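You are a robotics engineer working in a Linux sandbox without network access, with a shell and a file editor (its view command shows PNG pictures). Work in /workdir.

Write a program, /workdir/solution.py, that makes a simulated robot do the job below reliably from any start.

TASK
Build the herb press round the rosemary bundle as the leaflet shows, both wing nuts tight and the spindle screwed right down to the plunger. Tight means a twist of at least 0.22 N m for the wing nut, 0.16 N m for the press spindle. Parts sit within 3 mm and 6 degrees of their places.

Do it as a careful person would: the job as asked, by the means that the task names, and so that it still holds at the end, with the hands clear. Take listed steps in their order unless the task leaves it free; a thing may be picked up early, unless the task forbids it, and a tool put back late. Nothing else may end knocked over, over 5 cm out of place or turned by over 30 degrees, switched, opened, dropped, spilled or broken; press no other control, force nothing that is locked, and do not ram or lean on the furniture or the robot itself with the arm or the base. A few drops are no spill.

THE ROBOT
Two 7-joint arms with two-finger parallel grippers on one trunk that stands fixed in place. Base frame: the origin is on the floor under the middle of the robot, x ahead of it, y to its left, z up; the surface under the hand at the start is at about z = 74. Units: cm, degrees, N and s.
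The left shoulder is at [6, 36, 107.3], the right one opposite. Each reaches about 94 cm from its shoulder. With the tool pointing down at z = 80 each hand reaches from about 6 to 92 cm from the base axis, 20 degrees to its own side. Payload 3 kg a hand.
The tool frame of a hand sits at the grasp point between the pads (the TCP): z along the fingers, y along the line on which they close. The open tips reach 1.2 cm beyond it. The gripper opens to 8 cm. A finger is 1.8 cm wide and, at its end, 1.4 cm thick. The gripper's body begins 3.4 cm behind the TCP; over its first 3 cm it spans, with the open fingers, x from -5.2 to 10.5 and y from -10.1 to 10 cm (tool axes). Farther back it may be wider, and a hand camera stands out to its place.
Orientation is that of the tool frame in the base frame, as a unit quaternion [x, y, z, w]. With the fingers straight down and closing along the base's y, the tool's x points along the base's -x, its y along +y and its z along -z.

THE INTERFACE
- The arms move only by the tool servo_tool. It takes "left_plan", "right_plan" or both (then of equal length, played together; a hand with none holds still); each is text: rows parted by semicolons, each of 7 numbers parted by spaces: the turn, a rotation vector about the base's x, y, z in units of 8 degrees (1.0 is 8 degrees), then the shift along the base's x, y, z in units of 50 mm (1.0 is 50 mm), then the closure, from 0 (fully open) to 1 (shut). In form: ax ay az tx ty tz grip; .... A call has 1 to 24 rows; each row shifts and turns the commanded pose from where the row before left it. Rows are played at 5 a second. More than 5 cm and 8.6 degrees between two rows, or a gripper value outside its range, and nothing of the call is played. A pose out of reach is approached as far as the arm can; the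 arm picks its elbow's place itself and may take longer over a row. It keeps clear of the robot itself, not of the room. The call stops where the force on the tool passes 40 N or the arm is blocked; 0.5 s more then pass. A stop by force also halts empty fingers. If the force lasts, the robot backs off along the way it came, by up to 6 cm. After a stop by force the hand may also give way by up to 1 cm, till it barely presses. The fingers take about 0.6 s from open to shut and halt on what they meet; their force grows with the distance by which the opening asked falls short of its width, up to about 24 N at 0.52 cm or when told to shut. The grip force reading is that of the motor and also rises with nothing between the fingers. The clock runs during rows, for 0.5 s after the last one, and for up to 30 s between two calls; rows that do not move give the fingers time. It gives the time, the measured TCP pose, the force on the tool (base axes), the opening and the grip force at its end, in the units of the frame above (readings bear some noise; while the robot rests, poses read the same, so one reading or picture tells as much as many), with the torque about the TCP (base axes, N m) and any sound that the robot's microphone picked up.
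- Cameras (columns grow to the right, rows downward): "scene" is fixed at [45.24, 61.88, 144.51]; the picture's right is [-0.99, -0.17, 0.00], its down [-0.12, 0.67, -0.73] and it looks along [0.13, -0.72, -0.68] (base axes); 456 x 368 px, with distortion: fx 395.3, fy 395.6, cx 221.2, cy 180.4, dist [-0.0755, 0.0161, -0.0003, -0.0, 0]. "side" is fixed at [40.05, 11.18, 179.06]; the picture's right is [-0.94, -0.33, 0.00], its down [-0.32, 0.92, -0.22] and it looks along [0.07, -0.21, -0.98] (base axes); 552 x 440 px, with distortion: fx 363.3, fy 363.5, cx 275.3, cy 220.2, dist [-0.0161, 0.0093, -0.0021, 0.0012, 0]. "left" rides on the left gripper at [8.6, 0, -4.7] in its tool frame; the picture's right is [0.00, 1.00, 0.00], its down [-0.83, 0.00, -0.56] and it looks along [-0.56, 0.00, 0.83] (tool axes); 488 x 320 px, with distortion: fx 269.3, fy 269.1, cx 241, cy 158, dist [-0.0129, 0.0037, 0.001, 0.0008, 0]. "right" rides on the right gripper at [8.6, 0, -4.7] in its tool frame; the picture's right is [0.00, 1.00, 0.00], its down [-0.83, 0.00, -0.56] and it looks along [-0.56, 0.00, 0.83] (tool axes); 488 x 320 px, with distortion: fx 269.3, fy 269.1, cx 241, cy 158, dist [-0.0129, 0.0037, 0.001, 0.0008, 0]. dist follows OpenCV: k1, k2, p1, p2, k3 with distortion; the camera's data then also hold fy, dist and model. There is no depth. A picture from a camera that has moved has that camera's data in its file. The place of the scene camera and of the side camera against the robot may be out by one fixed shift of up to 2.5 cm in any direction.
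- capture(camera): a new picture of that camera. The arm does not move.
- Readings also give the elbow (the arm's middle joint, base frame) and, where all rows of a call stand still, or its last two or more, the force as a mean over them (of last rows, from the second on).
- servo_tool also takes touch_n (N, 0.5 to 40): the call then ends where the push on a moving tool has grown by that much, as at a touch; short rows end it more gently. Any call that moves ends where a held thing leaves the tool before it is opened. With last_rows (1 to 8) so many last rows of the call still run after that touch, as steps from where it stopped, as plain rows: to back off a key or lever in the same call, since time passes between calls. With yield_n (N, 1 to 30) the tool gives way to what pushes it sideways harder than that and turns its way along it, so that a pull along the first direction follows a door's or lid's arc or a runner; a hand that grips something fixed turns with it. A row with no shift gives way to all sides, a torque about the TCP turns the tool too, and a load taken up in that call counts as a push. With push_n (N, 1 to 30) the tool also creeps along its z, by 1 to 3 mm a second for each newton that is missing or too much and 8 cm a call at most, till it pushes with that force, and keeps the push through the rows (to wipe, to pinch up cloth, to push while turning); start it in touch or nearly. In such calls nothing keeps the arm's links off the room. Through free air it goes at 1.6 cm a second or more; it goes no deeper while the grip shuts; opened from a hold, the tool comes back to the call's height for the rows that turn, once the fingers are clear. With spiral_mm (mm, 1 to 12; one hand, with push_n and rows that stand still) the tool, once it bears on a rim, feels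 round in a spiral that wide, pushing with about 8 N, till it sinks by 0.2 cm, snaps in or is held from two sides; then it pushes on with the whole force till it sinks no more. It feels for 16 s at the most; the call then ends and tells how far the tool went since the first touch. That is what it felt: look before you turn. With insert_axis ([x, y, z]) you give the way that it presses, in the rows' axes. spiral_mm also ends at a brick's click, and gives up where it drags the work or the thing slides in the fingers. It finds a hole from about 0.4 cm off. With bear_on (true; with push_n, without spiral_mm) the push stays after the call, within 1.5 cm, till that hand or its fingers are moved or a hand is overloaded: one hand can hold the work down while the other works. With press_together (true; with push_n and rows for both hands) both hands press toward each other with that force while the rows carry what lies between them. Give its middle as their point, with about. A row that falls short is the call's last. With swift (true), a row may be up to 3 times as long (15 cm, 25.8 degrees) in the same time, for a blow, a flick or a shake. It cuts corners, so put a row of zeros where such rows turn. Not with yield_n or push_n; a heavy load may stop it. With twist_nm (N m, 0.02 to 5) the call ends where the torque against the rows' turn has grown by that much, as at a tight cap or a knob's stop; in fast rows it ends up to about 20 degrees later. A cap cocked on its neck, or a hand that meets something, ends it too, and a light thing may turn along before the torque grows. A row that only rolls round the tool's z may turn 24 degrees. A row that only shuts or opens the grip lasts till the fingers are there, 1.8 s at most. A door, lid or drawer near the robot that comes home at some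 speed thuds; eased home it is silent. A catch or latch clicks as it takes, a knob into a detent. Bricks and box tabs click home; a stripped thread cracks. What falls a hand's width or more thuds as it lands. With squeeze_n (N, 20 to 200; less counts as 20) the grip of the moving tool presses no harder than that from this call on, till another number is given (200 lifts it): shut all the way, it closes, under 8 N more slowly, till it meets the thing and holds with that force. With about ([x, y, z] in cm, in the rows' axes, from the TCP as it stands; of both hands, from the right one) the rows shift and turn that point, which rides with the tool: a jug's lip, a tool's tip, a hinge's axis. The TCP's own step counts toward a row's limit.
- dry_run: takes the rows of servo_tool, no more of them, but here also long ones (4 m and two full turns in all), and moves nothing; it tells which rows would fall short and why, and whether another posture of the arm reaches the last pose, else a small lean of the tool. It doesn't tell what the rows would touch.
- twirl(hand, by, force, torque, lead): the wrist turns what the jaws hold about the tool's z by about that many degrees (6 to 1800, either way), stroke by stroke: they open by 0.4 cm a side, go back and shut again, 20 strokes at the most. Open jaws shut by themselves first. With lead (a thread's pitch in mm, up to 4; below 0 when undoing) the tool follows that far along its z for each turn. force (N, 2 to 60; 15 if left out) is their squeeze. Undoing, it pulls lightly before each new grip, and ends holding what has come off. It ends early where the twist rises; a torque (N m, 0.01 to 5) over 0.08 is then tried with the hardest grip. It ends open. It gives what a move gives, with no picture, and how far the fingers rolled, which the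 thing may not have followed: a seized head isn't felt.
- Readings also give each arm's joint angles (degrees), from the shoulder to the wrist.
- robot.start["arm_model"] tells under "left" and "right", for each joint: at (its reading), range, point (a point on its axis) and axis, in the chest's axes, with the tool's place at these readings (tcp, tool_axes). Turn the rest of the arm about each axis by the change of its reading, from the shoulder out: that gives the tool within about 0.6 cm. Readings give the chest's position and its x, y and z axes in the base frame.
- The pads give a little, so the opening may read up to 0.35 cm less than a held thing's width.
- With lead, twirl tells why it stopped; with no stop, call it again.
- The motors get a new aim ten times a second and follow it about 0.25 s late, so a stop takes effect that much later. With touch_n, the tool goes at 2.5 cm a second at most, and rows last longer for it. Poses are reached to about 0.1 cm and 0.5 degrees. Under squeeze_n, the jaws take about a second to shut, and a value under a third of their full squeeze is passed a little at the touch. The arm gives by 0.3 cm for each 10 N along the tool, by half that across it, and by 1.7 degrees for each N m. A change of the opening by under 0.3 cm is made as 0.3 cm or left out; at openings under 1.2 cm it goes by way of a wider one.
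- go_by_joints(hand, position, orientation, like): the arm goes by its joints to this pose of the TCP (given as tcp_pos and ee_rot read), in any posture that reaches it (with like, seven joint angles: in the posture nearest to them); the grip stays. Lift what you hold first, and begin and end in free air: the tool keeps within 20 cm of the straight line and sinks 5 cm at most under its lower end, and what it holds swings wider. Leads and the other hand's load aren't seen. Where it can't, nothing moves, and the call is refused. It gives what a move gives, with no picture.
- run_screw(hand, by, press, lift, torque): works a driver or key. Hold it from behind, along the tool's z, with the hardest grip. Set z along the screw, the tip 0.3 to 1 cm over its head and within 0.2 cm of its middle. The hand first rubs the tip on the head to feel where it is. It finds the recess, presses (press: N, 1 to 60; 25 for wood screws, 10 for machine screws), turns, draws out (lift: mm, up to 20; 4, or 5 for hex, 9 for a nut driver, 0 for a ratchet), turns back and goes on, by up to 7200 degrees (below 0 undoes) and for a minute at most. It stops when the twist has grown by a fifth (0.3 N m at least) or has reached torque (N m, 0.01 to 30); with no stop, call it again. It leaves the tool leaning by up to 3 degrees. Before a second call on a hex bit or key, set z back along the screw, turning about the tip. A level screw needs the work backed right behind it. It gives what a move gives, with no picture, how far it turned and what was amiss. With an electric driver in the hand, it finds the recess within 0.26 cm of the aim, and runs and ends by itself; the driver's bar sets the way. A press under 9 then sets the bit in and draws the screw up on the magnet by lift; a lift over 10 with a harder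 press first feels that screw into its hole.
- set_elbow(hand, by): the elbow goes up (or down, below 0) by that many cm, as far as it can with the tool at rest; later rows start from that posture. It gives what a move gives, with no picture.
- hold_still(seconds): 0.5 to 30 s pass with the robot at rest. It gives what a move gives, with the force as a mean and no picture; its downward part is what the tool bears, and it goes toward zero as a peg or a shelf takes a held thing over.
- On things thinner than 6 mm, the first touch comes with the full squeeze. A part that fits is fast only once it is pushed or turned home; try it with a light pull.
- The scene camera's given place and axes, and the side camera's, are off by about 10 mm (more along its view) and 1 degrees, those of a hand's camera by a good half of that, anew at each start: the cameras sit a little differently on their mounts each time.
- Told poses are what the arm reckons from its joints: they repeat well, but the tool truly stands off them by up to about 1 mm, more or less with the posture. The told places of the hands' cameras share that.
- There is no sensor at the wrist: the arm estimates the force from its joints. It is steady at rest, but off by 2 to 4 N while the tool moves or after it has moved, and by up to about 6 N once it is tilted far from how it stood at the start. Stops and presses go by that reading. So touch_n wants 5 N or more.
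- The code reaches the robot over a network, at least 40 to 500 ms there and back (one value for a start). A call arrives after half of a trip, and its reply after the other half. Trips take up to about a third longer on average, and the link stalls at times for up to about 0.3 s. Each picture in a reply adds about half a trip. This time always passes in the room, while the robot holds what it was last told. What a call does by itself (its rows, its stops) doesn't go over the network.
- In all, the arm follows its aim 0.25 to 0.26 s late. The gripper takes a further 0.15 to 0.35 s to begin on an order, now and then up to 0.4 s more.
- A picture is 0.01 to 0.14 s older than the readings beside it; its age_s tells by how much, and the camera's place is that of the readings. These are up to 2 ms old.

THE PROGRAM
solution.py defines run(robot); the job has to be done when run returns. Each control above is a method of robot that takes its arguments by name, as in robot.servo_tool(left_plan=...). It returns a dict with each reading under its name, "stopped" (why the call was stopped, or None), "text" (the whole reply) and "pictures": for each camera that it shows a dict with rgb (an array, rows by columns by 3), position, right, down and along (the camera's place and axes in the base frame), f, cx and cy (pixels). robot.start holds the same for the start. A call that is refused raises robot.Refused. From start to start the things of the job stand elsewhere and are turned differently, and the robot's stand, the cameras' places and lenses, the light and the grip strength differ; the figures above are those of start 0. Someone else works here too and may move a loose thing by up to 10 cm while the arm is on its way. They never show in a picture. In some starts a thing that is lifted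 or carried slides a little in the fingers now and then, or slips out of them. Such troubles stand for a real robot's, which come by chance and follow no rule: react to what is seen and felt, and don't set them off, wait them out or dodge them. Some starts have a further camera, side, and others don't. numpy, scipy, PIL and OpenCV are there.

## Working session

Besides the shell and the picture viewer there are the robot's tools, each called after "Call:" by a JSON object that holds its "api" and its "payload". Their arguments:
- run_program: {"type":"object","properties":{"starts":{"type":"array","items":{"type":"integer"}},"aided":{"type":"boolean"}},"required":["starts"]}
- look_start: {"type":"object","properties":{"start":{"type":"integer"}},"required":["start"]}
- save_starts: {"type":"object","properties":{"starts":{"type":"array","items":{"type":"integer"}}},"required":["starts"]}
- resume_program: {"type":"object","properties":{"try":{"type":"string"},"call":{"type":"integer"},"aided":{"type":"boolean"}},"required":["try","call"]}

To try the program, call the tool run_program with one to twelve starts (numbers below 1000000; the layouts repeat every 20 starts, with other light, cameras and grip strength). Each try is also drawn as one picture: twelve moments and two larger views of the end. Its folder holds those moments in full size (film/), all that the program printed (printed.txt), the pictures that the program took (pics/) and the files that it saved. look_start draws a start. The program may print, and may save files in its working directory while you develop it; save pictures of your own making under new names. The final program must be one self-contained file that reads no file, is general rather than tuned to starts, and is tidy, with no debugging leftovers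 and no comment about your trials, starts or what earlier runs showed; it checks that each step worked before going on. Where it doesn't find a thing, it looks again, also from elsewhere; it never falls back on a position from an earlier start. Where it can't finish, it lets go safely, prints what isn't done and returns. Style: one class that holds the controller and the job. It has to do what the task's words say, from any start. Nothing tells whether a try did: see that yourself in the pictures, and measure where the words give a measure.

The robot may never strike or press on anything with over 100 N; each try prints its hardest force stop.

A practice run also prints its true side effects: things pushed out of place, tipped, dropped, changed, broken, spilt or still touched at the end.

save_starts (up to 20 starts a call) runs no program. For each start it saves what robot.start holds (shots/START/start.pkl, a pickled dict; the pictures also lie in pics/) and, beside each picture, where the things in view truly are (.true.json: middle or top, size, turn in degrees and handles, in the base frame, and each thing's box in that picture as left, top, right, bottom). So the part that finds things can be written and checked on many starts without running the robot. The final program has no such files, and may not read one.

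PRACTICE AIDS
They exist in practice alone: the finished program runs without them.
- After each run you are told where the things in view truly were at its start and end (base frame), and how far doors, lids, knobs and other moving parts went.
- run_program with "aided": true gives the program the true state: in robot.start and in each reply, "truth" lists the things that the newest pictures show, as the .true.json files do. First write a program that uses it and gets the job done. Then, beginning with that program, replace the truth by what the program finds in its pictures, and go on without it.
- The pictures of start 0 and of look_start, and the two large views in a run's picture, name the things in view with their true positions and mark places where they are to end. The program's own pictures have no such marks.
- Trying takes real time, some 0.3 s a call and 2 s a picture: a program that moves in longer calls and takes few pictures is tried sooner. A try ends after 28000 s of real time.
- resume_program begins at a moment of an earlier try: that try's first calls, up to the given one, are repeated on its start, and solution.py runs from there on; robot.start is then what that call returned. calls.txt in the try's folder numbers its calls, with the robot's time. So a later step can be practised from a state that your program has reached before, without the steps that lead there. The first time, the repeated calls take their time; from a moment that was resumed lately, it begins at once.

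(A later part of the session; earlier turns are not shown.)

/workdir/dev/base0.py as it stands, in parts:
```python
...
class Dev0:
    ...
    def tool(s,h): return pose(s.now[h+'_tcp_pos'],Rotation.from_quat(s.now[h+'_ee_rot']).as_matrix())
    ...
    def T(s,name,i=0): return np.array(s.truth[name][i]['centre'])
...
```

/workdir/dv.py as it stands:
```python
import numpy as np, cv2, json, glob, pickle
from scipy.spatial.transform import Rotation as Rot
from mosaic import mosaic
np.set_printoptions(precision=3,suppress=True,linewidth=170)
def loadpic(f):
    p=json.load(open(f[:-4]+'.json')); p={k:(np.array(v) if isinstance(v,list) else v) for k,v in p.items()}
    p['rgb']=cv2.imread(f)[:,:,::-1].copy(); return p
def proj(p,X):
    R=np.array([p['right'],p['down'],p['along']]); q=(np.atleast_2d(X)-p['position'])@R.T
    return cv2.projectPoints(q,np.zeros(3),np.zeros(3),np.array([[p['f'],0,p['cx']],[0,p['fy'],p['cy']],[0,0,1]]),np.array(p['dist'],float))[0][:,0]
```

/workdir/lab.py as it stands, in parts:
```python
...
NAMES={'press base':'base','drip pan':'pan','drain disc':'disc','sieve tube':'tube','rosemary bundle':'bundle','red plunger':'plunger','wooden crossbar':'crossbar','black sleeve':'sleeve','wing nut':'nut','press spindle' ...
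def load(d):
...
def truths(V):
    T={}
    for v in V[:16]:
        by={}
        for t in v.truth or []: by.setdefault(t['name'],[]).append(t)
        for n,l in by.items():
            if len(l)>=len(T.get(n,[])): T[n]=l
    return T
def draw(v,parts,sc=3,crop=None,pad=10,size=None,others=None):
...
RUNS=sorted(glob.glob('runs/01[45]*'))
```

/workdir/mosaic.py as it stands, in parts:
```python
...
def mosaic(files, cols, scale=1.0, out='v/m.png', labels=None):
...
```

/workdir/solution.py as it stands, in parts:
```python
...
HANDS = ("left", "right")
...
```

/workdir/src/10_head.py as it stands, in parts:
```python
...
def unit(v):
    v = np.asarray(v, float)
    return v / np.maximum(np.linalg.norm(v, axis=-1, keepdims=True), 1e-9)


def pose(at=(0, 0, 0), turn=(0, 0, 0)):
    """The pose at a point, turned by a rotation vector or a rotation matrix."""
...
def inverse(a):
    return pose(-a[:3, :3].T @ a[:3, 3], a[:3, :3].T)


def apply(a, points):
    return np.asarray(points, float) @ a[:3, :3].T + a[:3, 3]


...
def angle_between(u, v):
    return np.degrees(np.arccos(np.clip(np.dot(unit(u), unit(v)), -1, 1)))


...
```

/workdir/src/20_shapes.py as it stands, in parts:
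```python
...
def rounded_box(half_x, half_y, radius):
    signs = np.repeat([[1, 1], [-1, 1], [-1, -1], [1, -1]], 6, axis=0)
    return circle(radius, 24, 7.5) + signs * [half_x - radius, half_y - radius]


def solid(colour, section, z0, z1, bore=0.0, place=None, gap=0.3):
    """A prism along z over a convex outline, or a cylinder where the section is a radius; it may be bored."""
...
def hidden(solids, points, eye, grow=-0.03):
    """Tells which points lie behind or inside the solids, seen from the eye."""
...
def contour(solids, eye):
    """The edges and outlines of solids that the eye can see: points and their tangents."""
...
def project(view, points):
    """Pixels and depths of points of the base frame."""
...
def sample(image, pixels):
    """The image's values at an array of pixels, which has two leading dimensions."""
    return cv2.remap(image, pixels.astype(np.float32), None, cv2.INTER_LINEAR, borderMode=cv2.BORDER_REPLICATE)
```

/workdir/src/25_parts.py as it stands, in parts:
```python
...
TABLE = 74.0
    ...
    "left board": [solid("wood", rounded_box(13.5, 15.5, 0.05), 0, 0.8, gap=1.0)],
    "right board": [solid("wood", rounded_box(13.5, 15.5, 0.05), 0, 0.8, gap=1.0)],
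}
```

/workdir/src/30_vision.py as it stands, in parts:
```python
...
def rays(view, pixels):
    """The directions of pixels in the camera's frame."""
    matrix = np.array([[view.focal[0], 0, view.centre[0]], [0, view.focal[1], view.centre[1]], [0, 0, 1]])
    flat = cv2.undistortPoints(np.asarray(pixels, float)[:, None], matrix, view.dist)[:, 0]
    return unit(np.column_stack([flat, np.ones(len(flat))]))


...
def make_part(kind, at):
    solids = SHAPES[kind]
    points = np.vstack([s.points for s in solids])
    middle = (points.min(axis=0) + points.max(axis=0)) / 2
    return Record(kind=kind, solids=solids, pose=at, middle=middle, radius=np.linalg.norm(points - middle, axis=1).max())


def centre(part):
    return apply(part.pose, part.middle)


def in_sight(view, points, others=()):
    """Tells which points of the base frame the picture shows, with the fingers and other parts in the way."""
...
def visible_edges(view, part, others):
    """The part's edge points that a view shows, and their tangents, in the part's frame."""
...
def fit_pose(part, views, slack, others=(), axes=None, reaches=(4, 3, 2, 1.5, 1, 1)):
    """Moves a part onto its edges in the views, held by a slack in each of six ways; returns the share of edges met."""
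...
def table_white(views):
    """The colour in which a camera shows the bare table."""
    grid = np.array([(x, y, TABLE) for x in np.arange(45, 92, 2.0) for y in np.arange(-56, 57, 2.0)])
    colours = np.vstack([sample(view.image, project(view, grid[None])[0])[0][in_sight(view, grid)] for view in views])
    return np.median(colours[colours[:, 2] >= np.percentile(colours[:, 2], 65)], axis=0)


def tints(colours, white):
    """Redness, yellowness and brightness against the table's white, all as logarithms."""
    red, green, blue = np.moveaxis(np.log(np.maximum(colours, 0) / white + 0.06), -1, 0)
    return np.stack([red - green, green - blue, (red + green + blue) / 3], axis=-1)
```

View /workdir/v/a.png

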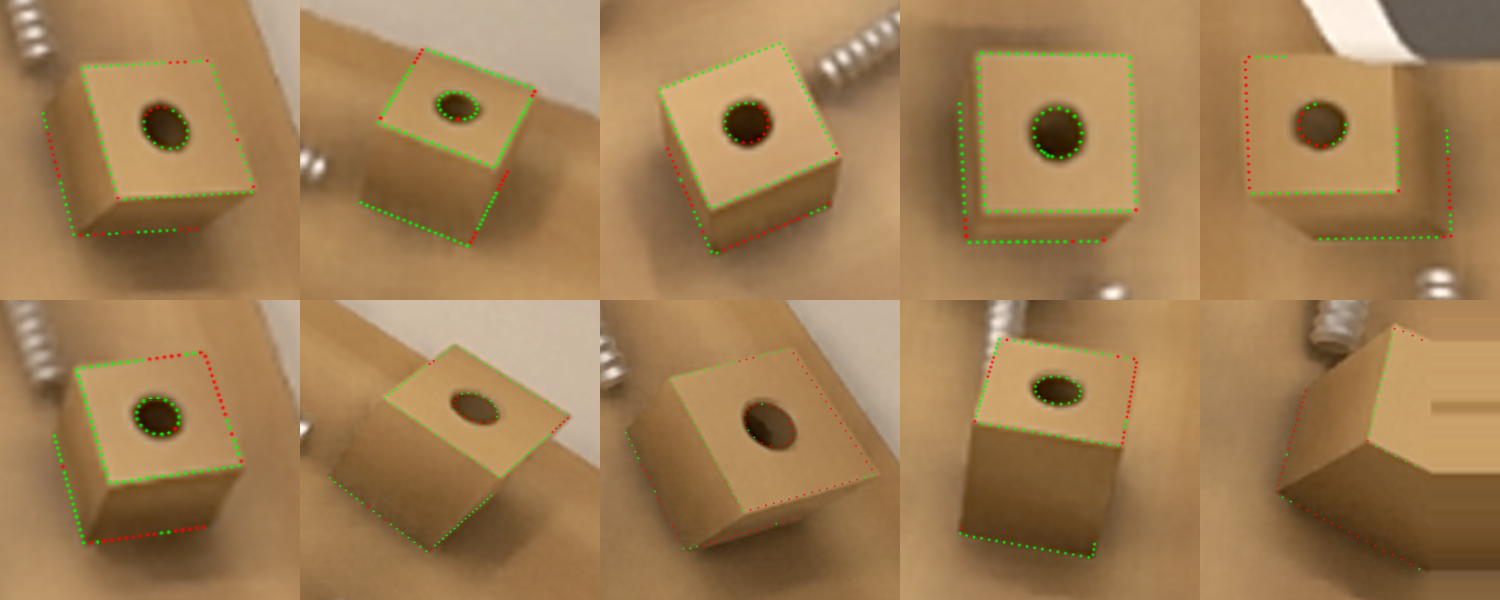

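```bash
cd /workdir && python - <<'E'
s=open('src/25_parts.py').read()
s=s.replace('''    "right board": [solid("wood", rounded_box(13.5, 15.5, 0.05), 0, 0.8, gap=1.0)],
}
''','''    "right board": [solid("wood", rounded_box(13.5, 15.5, 0.05), 0, 0.8, gap=1.0),
                    solid("wood", rounded_box(1.8, 1.8, 0.05), 0.8, 4.3, 0.6, pose([8, 3, 0])),
                    *[solid("wood", 0.35, 0.8, 3.0, place=pose([x, 7, 0]), gap=1.0) for x in (-9, -2)]],
}
COLOURS = {
    "teal": [(-0.39, -0.05, -0.7), (0.17, 0.17, 0.7)],
    "wood": [(0.2, 0.34, -0.4), (0.08, 0.13, 0.45)],
    "green": [(0.06, 0.33, -0.56), (0.07, 0.14, 0.5)],
    "red": [(0.9, 0.16, -0.9), (0.33, 0.3, 0.7)],
    "brown": [(0.3, 0.3, -1.15), (0.12, 0.2, 0.35)],
    "brass": [(0.23, 0.68, -0.74), (0.12, 0.18, 0.55)],
    "black": [(0.04, 0.05, -1.55), (0.16, 0.22, 0.45)],
    "steel": [(0.02, 0.04, -0.35), (0.1, 0.16, 0.8)],
    "white": [(0.0, 0.03, -0.1), (0.08, 0.13, 0.55)],
}
''')
open('src/25_parts.py','w').write(s)
E
cat > src/35_search.py <<'E'


def describe(view, white):
    """Adds to a view its maps: of the edges' directions, coarse and fine, and of the likeness to each colour."""
    height, width = view.image.shape[:2]
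    grid = np.mgrid[:width:4, :height:4].T
    ways = apply(CAMERA, 30 * rays(view, grid.reshape(-1, 2)))
    free = ~hidden(view.fingers, ways, CAMERA[:3, 3], grow=0.3).reshape(grid.shape[:2])
    free = np.pad(np.kron(free, np.ones((4, 4)))[2:height - 2, 2:width - 2], 2).astype(np.float32)
    dx, dy = (cv2.Sobel(view.image, -1, *order, scale=0.125) / (view.image + 25) for order in ((1, 0), (0, 1)))
    xx, yy, xy = (dx * dx).sum(axis=2), (dy * dy).sum(axis=2), (dx * dy).sum(axis=2)
    field = np.dstack([xx - yy, 2 * xy]) * (free / (xx + yy + 0.04 ** 2))[..., None]
    view.fields = {blur: np.dstack([cv2.GaussianBlur(field, (0, 0), blur), free]) * free[..., None] for blur in (1.2, 2.5)}
    shades = tints(view.image, white)
    view.likeness = {name: (free * np.exp(-0.5 * (((shades - mean) / spread) ** 2).sum(axis=2))).astype(np.float32)
                     for name, (mean, spread) in COLOURS.items()}


def thinned(count, most):
    return np.unique((np.arange(most) * 0.618034 % 1 * count).astype(int))[:count]


def look_scores(part, turn, spots, views, blur):
    """How well the part, so turned and with its middle at each of the spots, meets the pictures' edges and colours."""
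    edges, colours = np.zeros((2, len(spots), 2))
    skins = [(s.colour, s.skin[thinned(len(s.skin), 1 + 30 // len(part.solids))]) for s in part.solids]
    tiles = np.unique(np.floor((spots[:, :2] - spots[:, :2].min(axis=0)) / 14) @ [100, 1], return_inverse=True)[1]
    for tile in range(tiles.max() + 1):
        chosen = np.nonzero(tiles == tile)[0]
        middle = spots[chosen].mean(axis=0)
        at, shifts = pose(middle - turn @ part.middle, turn), (spots[chosen] - middle)[:, None]
        for view in views:
            pixel, depth = project(view, middle)
            margin = view.focal[0] * (part.radius + np.abs(shifts).max()) / max(depth, 1)
            if not 3 < depth < 62 or (np.abs(pixel - view.centre) > view.centre + margin).any():
                continue
            points, tangents = contour(part.solids, apply(inverse(at), view.eye[:3, 3]))
            some = thinned(len(points), 64)
            world = apply(at, points[some])
            du, dv = unit(project(view, world + 0.02 * tangents[some] @ turn.T)[0] - project(view, world)[0]).T
            field = sample(view.fields[blur], project(view, world + shifts)[0])
            met = field[..., 0] * (dv * dv - du * du) - field[..., 1] * 2 * du * dv
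            edges[chosen] += np.column_stack([met.mean(axis=1), field[..., 2].mean(axis=1)])
            for colour, skin in skins:
                pixels = project(view, apply(at, skin) + shifts)[0]
                share = [sample(view.likeness[colour], pixels), sample(view.fields[blur], pixels)[..., 2]]
                colours[chosen] += np.mean(share, axis=2).T / len(skins)
    least = min(1.8, 0.6 * len(views))
    return edges[:, 0] / np.maximum(edges[:, 1], least), colours[:, 0] / np.maximum(colours[:, 1], least)


def resting(part, turn, places, floors):
    """Where the middle of a part, so turned, comes to rest at each place: on the table or on a flat thing."""
    points = np.vstack([s.points for s in part.solids])
    points = (points - part.middle) @ turn.T
    points = points[points[:, 2] < points[:, 2].min() + 1.7]
    points = np.vstack([points[thinned(len(points), 60)], points[points[:, 2].argmin()]])
    ground = np.full((len(places), len(points)), TABLE)
    for floor in floors:
        plate, local = floor.solids[0], (places[:, None] + points[:, :2] - floor.pose[:2, 3]) @ floor.pose[:2, :2]
        ground[(np.abs(local) < np.abs(plate.points[:, :2]).max(axis=0)).all(axis=2)] = TABLE + plate.z1
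    return np.column_stack([places, (ground - points[:, 2]).max(axis=1)])


def square_grid(low, high, step):
    return np.mgrid[low[0]:high[0] + 1e-6:step, low[1]:high[1] + 1e-6:step].reshape(2, -1).T


def search(kind, views, area, turns, others, tries=4):
    """The likeliest poses of a kind of part within an area, as parts with a score, the best first."""
    part, found = make_part(kind, np.eye(4)), []
    floors = [other for other in others if other.kind in FLOORS and kind not in FLOORS]
    places = square_grid(*area, 0.8 if part.radius < 8 else 1.6)
    rough = np.zeros(len(places))
    for turn in turns.rough:
        edges, colours = look_scores(part, turn, resting(part, turn, places, floors), views, 2.5)
        rough = np.maximum(rough, (np.maximum(edges, 0) + turns.lenience) * colours)
    for other in others:
        if other.kind not in FLOORS:
            rough[np.linalg.norm(places - centre(other)[:2], axis=1) < 1.5] = 0
    for _ in range(tries):
        place = places[rough.argmax()]
        rough[np.linalg.norm(places - place, axis=1) < max(2.5, part.radius / 2)] = 0
        span = 1.2 if part.radius < 4.5 else 2.4
        near = square_grid(place - span, place + span, span / 3)
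        seeing = sorted(views, key=lambda view: np.linalg.norm(view.eye[:3, 3] - [*place, TABLE]))
        seeing = [view for view in seeing if in_sight(view, np.array([[*place, TABLE + 2]]))[0]][:6]
        options = []
        for turn in turns.all:
            spots = resting(part, turn, near, floors)
            edges, colours = look_scores(part, turn, spots, seeing, 2.5)
            merit = edges * (colours + 0.2)
            options.append((merit.max(), pose(spots[merit.argmax()] - turn @ part.middle, turn)))
        options.sort(key=lambda option: -option[0])
        trials = [make_part(kind, at) for _, at in options[:3]]
        for trial in trials:
            rate(trial, seeing, (1, 1, 0.4, 10, 10, 10), others)
        found.append(max(trials, key=lambda trial: trial.score))
    return sorted(found, key=lambda trial: -trial.score)


def rate(part, views, slack, others, **how):
    """Fits a part to the views and gives it a score, near 1 where its edges and colours are all there."""
    share = fit_pose(part, views, slack, others, **how)
    colour = look_scores(part, part.pose[:3, :3], centre(part)[None], views, 2.5)[1][0]
    part.score, part.share, part.colour = share / 0.7 * min(1, colour / 0.35), share, colour
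    return part.score


def spun(step, span=360, tilts=(0,), rolls=(0,)):
    """Orientations: rolled about the part's own axis, tilted about its x axis and then turned about the upright."""
    return [(pose(turn=Z * yaw) @ pose(turn=X * tilt) @ pose(turn=Z * roll))[:3, :3]
            for yaw in np.arange(0, span, step) for tilt in tilts for roll in rolls]


FLOORS = ("left board", "right board", "base")
ROUND = Record(rough=[np.eye(3)], all=[np.eye(3)] + spun(45, tilts=[14]), lenience=0.05)
STANCES = {
    "base": Record(rough=spun(45, 180), all=spun(6, 180), lenience=0.1),
    "pan": ROUND, "disc": ROUND, "tube": ROUND, "bundle": ROUND, "plunger": ROUND, "sleeve": ROUND,
    "crossbar": Record(rough=spun(22.5, 180), all=spun(6, 180, tilts=[-20, 0, 20]), lenience=0.1),
    "nut": Record(rough=spun(60, tilts=[90]), all=spun(20, 180) + spun(20, tilts=[90], rolls=[-18, 18]), lenience=0.02),
    "spindle": Record(rough=spun(45, tilts=[75]), all=spun(12, tilts=[69, 76, 82]), lenience=0.1),
    "left board": Record(rough=spun(90, 90, rolls=[90]), all=spun(3, 180), lenience=0.1),
    "right board": Record(rough=spun(90, 90, rolls=[90]), all=spun(3, 360), lenience=0.1),
}
E
cat > t6.py <<'E'
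from lab import *
cal=pickle.load(open('v/cal.pkl','rb'))
AREA={'left':((36,-4),(94,58)),'right':((40,-64),(94,0)),'mid':((48,-22),(88,18))}
for d in RUNS[int(sys.argv[1])::int(sys.argv[2])]:
    V=load(d); M=cal[d][0]; T=truths(V); S=[v for v in V if v.tag.startswith('s')]
    for v in V: v.eye=v.tool@M[v.hand]
    t0=time.time()
    for h in HANDS:
        w=table_white([v for v in S if v.hand==h])
        for v in S:
            if v.hand==h: describe(v,w)
    parts=[]; out=f'{d[9:]} desc {time.time()-t0:.1f}\n'
    for k,a,n in [('left board','left',1),('right board','right',1),('base','mid',1),('pan','left',1),('disc','left',1),('tube','left',1),('bundle','left',1),('plunger','left',1),('sleeve','right',2),('crossbar','right',1),('spindle','right',1),('nut','right',2)]:
        t0=time.time(); f=search(k,S,AREA[a],STANCES[k],parts,tries=1 if 'board' in k else 2+n); parts+=f[:n]
        tt=[t for nm,l in T.items() for t in l if NAMES.get(nm)==k or (nm=='parts board' and 'board' in k)]
        e=[min((np.linalg.norm((centre(p)-t['centre'])[:2 if 'board' in k else 3]),abs(angle_between(p.pose[:3,2],Z)-t['tilt'])) for t in tt) for p in f]
        bad=any(x[0]>0.4 or x[1]>7 for x in e[:n])
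        out+=f"  {'BAD' if bad else '   '} {k:11s} {time.time()-t0:4.1f}s "+' | '.join(f'{p.score:.2f} ({p.share:.2f},{p.colour:.2f}) e{x[0]:.2f} t{x[1]:.0f}' for p,x in zip(f,e))+'\n'
    print(out,end='',flush=True)
E
python t6.py 5 8
```

```text
start24 desc 1.6
      left board   0.8s 0.86 (0.60,0.83) e0.13 t0
      right board  1.9s 0.49 (0.34,0.76) e0.09 t0
      base         3.2s 0.94 (0.65,0.66) e0.11 t0 | 0.17 (0.12,0.65) e3.17 t0 | 0.11 (0.07,0.44) e12.87 t1
      pan          1.4s 0.81 (0.56,0.74) e0.10 t1 | 0.12 (0.08,0.86) e26.64 t7 | 0.11 (0.08,0.86) e27.42 t8
      disc         1.4s 0.99 (0.69,0.78) e0.15 t0 | 0.20 (0.14,0.75) e17.60 t11 | 0.17 (0.12,0.80) e17.56 t22
      tube         1.2s 0.81 (0.57,0.39) e0.13 t1 | 0.30 (0.21,0.82) e19.06 t21 | 0.25 (0.17,0.85) e30.42 t14
      bundle       1.1s 0.77 (0.54,0.68) e0.14 t0 | 0.17 (0.13,0.32) e46.32 t11 | 0.14 (0.13,0.28) e36.79 t1
      plunger      1.2s 1.02 (0.71,0.65) e0.13 t0 | 0.64 (0.45,0.64) e0.67 t24 | 0.10 (0.36,0.07) e18.79 t19
      sleeve       1.0s 1.23 (0.86,0.35) e0.08 t0 | 1.13 (0.88,0.31) e0.07 t0 | 0.57 (0.40,0.58) e35.06 t6 | 0.43 (0.30,0.37) e30.02 t15
      crossbar     6.5s 1.06 (0.74,0.38) e0.06 t2 | 0.43 (0.36,0.29) e2.57 t10 | 0.24 (0.17,0.36) e18.63 t9
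      spindle      6.5s 0.77 (0.54,0.51) e0.20 t1 | 0.46 (0.32,0.43) e27.86 t8 | 0.22 (0.15,0.55) e23.73 t3
  BAD nut          5.3s 0.31 (0.22,0.89) e19.60 t82 | 0.30 (0.21,0.86) e17.79 t83 | 0.22 (0.16,0.82) e18.92 t2 | 0.15 (0.10,0.75) e17.35 t16
start38 desc 1.3
      left board   0.7s 1.03 (0.72,0.67) e0.05 t0
      right board  1.9s 0.52 (0.37,0.81) e0.10 t0
      base         3.5s 0.86 (0.60,0.63) e0.24 t0 | 0.24 (0.17,0.65) e3.11 t1 | 0.21 (0.14,0.39) e24.05 t1
      pan          1.8s 0.87 (0.61,0.69) e0.06 t1 | 0.23 (0.16,0.81) e33.00 t12 | 0.17 (0.12,0.87) e33.64 t16
      disc         1.5s 1.01 (0.71,0.76) e0.04 t1 | 0.22 (0.15,0.68) e31.57 t17 | 0.18 (0.13,0.60) e30.21 t17
      tube         1.1s 0.73 (0.68,0.26) e0.11 t0 | 0.28 (0.19,0.83) e9.48 t14 | 0.21 (0.15,0.90) e29.86 t17
      bundle       1.1s 0.73 (0.51,0.75) e0.16 t0 | 0.22 (0.17,0.33) e35.56 t10 | 0.14 (0.11,0.32) e21.59 t6
      plunger      1.3s 1.01 (0.71,0.61) e0.07 t1 | 0.56 (0.39,0.58) e0.72 t32 | 0.31 (0.22,0.50) e1.46 t5
      sleeve       1.1s 1.11 (0.89,0.31) e0.12 t0 | 0.98 (0.89,0.27) e0.16 t0 | 0.62 (0.43,0.68) e34.11 t14 | 0.33 (0.23,0.36) e29.61 t11
      crossbar     6.4s 0.98 (0.77,0.31) e0.13 t0 | 0.22 (0.15,0.36) e22.88 t3 | 0.21 (0.16,0.33) e10.09 t7
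  BAD spindle      6.8s 0.72 (0.50,0.61) e0.44 t3 | 0.53 (0.37,0.50) e28.07 t8 | 0.19 (0.13,0.63) e23.97 t14
  BAD nut          5.4s 0.97 (0.68,0.72) e0.02 t1 | 0.56 (0.39,0.47) e17.94 t14 | 0.44 (0.31,0.65) e12.02 t3 | 0.32 (0.23,0.88) e9.03 t19
```

```bash
cd /workdir && sed -i 's/0.8, 4.3, 0.6, pose(\[8, 3, 0\]))/0.8, 4.3, 0.6, pose([8, 3, 0]), gap=0.8)/' src/25_parts.py && cat > t6.py <<'E'
from lab import *
cal=pickle.load(open('v/cal.pkl','rb'))
AREA={'left':((45,8),(84,48)),'right':((45,-52),(84,-12)),'mid':((48,-22),(88,18))}
ONLY=sys.argv[3].split(',') if len(sys.argv)>3 else None
for d in RUNS[int(sys.argv[1])::int(sys.argv[2])]:
    V=load(d); M=cal[d][0]; T=truths(V); S=[v for v in V if v.tag.startswith('s')]
    for v in V: v.eye=v.tool@M[v.hand]
    t0=time.time()
    for h in HANDS:
        w=table_white([v for v in S if v.hand==h])
        for v in S:
            if v.hand==h: describe(v,w)
    parts=[]; out=f'{d[9:]}\n'; A=dict(AREA)
    for k,a,n in [('left board','left',1),('right board','right',1),('base','mid',1),('pan','left',1),('disc','left',1),('tube','left',1),('bundle','left',1),('plunger','left',1),('sleeve','right',2),('crossbar','right',1),('spindle','right',1),('nut','right',2)]:
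        if ONLY and k not in ONLY and 'board' not in k: continue
        t0=time.time(); f=search(k,S,A[a],STANCES[k],parts,tries=1 if 'board' in k else 2+n); parts+=f[:n]
        if 'board' in k: c=centre(f[0])[:2]; A[a]=(c-[19,18],c+[19,18])
        tt=[t for nm,l in T.items() for t in l if NAMES.get(nm)==k or (nm=='parts board' and 'board' in k)]
        e=[min((np.linalg.norm((centre(p)-t['centre'])[:2 if 'board' in k else 3]),abs(angle_between(p.pose[:3,2],Z)-t['tilt'])) for t in tt) for p in f]
        bad=any(x[0]>0.3 or x[1]>6 for x in e[:n]); weak=f[n-1].score<0.6 or any(p.score>0.5 and x[0]>2 for p,x in zip(f[n:],e[n:]))
        if bad or weak or ONLY and k in ONLY: out+=f"  {'BAD' if bad else '   '} {k:11s} {time.time()-t0:4.1f}s "+' | '.join(f'{p.score:.2f} ({p.share:.2f},{p.colour:.2f}) e{x[0]:.2f} t{x[1]:.0f}' for p,x in zip(f,e))+'\n'
    print(out,end='',flush=True)
E
export OMP_NUM_THREADS=1 OPENBLAS_NUM_THREADS=1; (python t6.py 0 2 > v/o1.txt & python t6.py 1 2 > v/o2.txt; wait); cat v/o1.txt v/o2.txt
```

```text
start10
  BAD tube         1.0s 0.97 (0.68,0.56) e0.30 t0 | 0.22 (0.16,0.77) e29.49 t11 | 0.19 (0.14,0.79) e5.10 t17
  BAD spindle      4.1s 0.84 (0.59,0.40) e0.34 t2 | 0.30 (0.21,0.53) e25.10 t4 | 0.27 (0.19,0.41) e25.42 t15
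  BAD nut          2.8s 0.30 (0.21,0.83) e19.60 t14 | 0.30 (0.21,0.75) e18.05 t13 | 0.26 (0.18,0.77) e17.92 t5 | 0.25 (0.18,0.59) e22.56 t3
start46
  BAD spindle      4.0s 0.41 (0.29,0.55) e5.71 t10 | 0.32 (0.22,0.48) e26.75 t3 | 0.27 (0.19,0.43) e26.57 t1
  BAD nut          3.6s 0.96 (0.67,0.76) e0.16 t1 | 0.21 (0.15,0.84) e18.51 t93 | 0.18 (0.13,0.87) e15.37 t5 | 0.17 (0.12,0.81) e20.76 t96
start20
  BAD left board   0.6s 0.68 (0.47,0.78) e6.47 t0
  BAD disc         1.1s 0.21 (0.15,0.68) e27.41 t16 | 0.19 (0.13,0.72) e29.83 t14 | 0.19 (0.13,0.56) e25.46 t12
  BAD nut          2.1s 0.47 (0.33,0.49) e22.46 t12 | 0.34 (0.24,0.54) e19.37 t9 | 0.32 (0.22,0.51) e19.55 t7 | 0.22 (0.15,0.95) e18.26 t20
start27
  BAD nut          3.9s 1.06 (0.74,0.66) e0.20 t1 | 0.27 (0.19,0.85) e21.94 t67 | 0.24 (0.17,0.84) e24.41 t7 | 0.17 (0.12,0.83) e18.64 t4
start30
  BAD nut          2.8s 0.89 (0.63,0.73) e0.20 t3 | 0.27 (0.19,0.80) e18.52 t20 | 0.24 (0.17,0.80) e20.57 t11 | 0.23 (0.16,0.81) e18.64 t10
start32
  BAD left board   0.5s 0.51 (0.36,0.74) e6.45 t0
      bundle       0.9s 0.60 (0.42,0.71) e0.12 t0 | 0.15 (0.13,0.28) e35.66 t8 | 0.14 (0.12,0.28) e32.64 t7
  BAD plunger      0.9s 0.33 (0.23,0.53) e1.32 t23 | 0.06 (0.45,0.03) e9.48 t24 | 0.02 (0.07,0.07) e4.67 t20
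  BAD spindle      3.4s 0.76 (0.53,0.67) e0.45 t3 | 0.34 (0.24,0.38) e22.61 t0 | 0.28 (0.20,0.57) e8.71 t15
  BAD nut          2.7s 0.28 (0.19,0.81) e13.01 t7 | 0.28 (0.19,0.88) e11.61 t3 | 0.27 (0.19,0.79) e12.87 t5 | 0.18 (0.13,0.77) e19.00 t74
start36
  BAD bundle       0.9s 0.72 (0.51,0.71) e0.31 t1 | 0.17 (0.13,0.32) e3.21 t19 | 0.11 (0.17,0.16) e20.72 t13
  BAD nut          3.7s 0.89 (0.63,0.74) e0.11 t2 | 0.34 (0.24,0.88) e12.27 t86 | 0.33 (0.23,0.87) e13.68 t14 | 0.31 (0.22,0.89) e12.31 t84
start39
      right board  1.6s 0.51 (0.36,0.71) e0.20 t1
  BAD nut          3.6s 0.33 (0.23,0.82) e5.26 t30 | 0.30 (0.21,0.81) e13.43 t71 | 0.29 (0.20,0.80) e13.27 t4 | 0.17 (0.12,0.88) e15.69 t3
start23
  BAD left board   0.6s 0.51 (0.36,0.68) e3.46 t0
  BAD right board  1.7s 0.59 (0.46,0.32) e0.37 t0
  BAD nut          3.8s 0.32 (0.22,0.84) e18.74 t7 | 0.29 (0.20,0.88) e18.88 t85 | 0.24 (0.17,0.81) e20.63 t72 | 0.24 (0.17,0.92) e17.50 t82
start78
  BAD nut          2.8s 0.62 (0.49,0.31) e18.25 t12 | 0.47 (0.33,0.67) e12.22 t13 | 0.34 (0.24,0.87) e8.71 t16 | 0.33 (0.23,0.80) e17.54 t4
start24
      right board  1.6s 0.58 (0.40,0.77) e0.08 t0
  BAD nut          2.6s 0.26 (0.18,0.76) e14.81 t6 | 0.22 (0.16,0.81) e18.96 t3 | 0.21 (0.15,0.83) e13.22 t5 | 0.18 (0.13,0.79) e17.73 t69
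start29
      spindle      3.8s 0.60 (0.42,0.67) e0.22 t4 | 0.39 (0.27,0.68) e26.44 t10 | 0.33 (0.23,0.58) e14.62 t14
  BAD nut          3.2s 0.97 (0.68,0.82) e0.07 t2 | 0.31 (0.21,0.82) e15.89 t5 | 0.24 (0.17,0.76) e8.73 t85 | 0.19 (0.13,0.88) e13.07 t4
start31
  BAD nut          3.0s 0.32 (0.22,0.92) e11.65 t21 | 0.31 (0.22,0.69) e17.84 t5 | 0.28 (0.20,0.76) e14.82 t16 | 0.26 (0.18,0.82) e17.77 t84
start35
      right board  1.5s 0.57 (0.40,0.80) e0.06 t1
  BAD nut          3.8s 0.43 (0.30,0.42) e18.08 t5 | 0.29 (0.20,0.85) e17.37 t7 | 0.25 (0.18,0.83) e15.94 t86 | 0.24 (0.17,0.78) e15.62 t77
start38
  BAD nut          2.9s 0.57 (0.40,0.45) e17.91 t13 | 0.54 (0.38,0.68) e12.22 t13 | 0.35 (0.25,0.46) e17.26 t5 | 0.32 (0.23,0.89) e8.99 t15
start43
  BAD left board   0.6s 0.53 (0.37,0.68) e4.22 t1
  BAD right board  1.6s 0.60 (0.42,0.64) e0.32 t1
  BAD spindle      4.1s 0.82 (0.58,0.51) e0.42 t7 | 0.42 (0.30,0.49) e28.91 t11 | 0.26 (0.18,0.56) e24.79 t6
  BAD nut          3.4s 0.35 (0.24,0.93) e19.35 t2 | 0.34 (0.24,0.80) e18.63 t1 | 0.30 (0.21,0.49) e21.00 t14 | 0.26 (0.18,0.78) e20.77 t80
```

```bash
cd /workdir && cat > t7.py <<'E'
from lab import *
cal=pickle.load(open('v/cal.pkl','rb'))
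def prep(d):
    V=load(d); M=cal[d][1]; T=truths(V); S=[v for v in V if v.tag.startswith('s')]
    for v in V: v.eye=v.tool@M[v.hand]
    for h in HANDS:
        w=table_white([v for v in S if v.hand==h])
        for v in V:
            if v.hand==h: describe(v,w)
    return V,S,T
if __name__=='__main__':
  ims=[]
  for d in ('runs/015_start32','runs/015_start43','runs/014_start46'):
    V,S,T=prep(d); R=[v for v in V if v.hand=='right' and 'ring' not in v.tag]
    for k,n in (('spindle','press spindle'),('nut','wing nut')):
        c=np.array(T[n][0]['centre']); fl=[make_part('right board',pose([*b['centre'][:2],74],Z*b['yaw'])) for b in T['parts board'] if b['size'][2]>2]
        p=search(k,R,(c[:2]-.1,c[:2]+.1),STANCES[k],fl,1)[0]; print(d,k,p.score,centre(p)-c,T[n][0]['yaw'],T[n][0]['tilt'],angle_between(p.pose[:3,2],Z),np.degrees(np.arcsin(p.pose[2,0])))
        see=sorted([v for v in R if len(visible_edges(v,p,[])[0])>40],key=lambda v:np.linalg.norm(v.eye[:3,3]-c))
        ims+=[draw(v,[p],crop=p,size=300,sc=6,pad=5) for v in (see[:3]+see[-3:])]
  mosaic(ims,6,1,'v/a.png',['']*len(ims))
E
python t7.py
```

```text
runs/015_start32 spindle 0.6362703391843746 [-0.197 -0.133  0.341] -90.0 69 69.50250498633228 -11.127659775550995
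runs/015_start32 nut 0.888067257371463 [-0.027 -0.013  0.012] 16.0 90 90.01775468725178 16.241916851512062
runs/015_start43 spindle 0.7188377124790137 [ 0.168 -0.057 -0.184] 89.0 75 74.44534434642489 9.821794187319691
runs/015_start43 nut 0.7464235848174282 [-0.072 -0.035  0.008] -171.0 90 87.97322882581649 -18.630491837330954
runs/014_start46 spindle 0.6933337900402639 [ 0.029 -0.073 -0.113] 114.0 75 75.74048135945733 20.181358074244077
runs/014_start46 nut 0.9514559945715104 [ 0.042 -0.037  0.11 ] -58.0 90 90.01243368999698 0.12457139269169087
```

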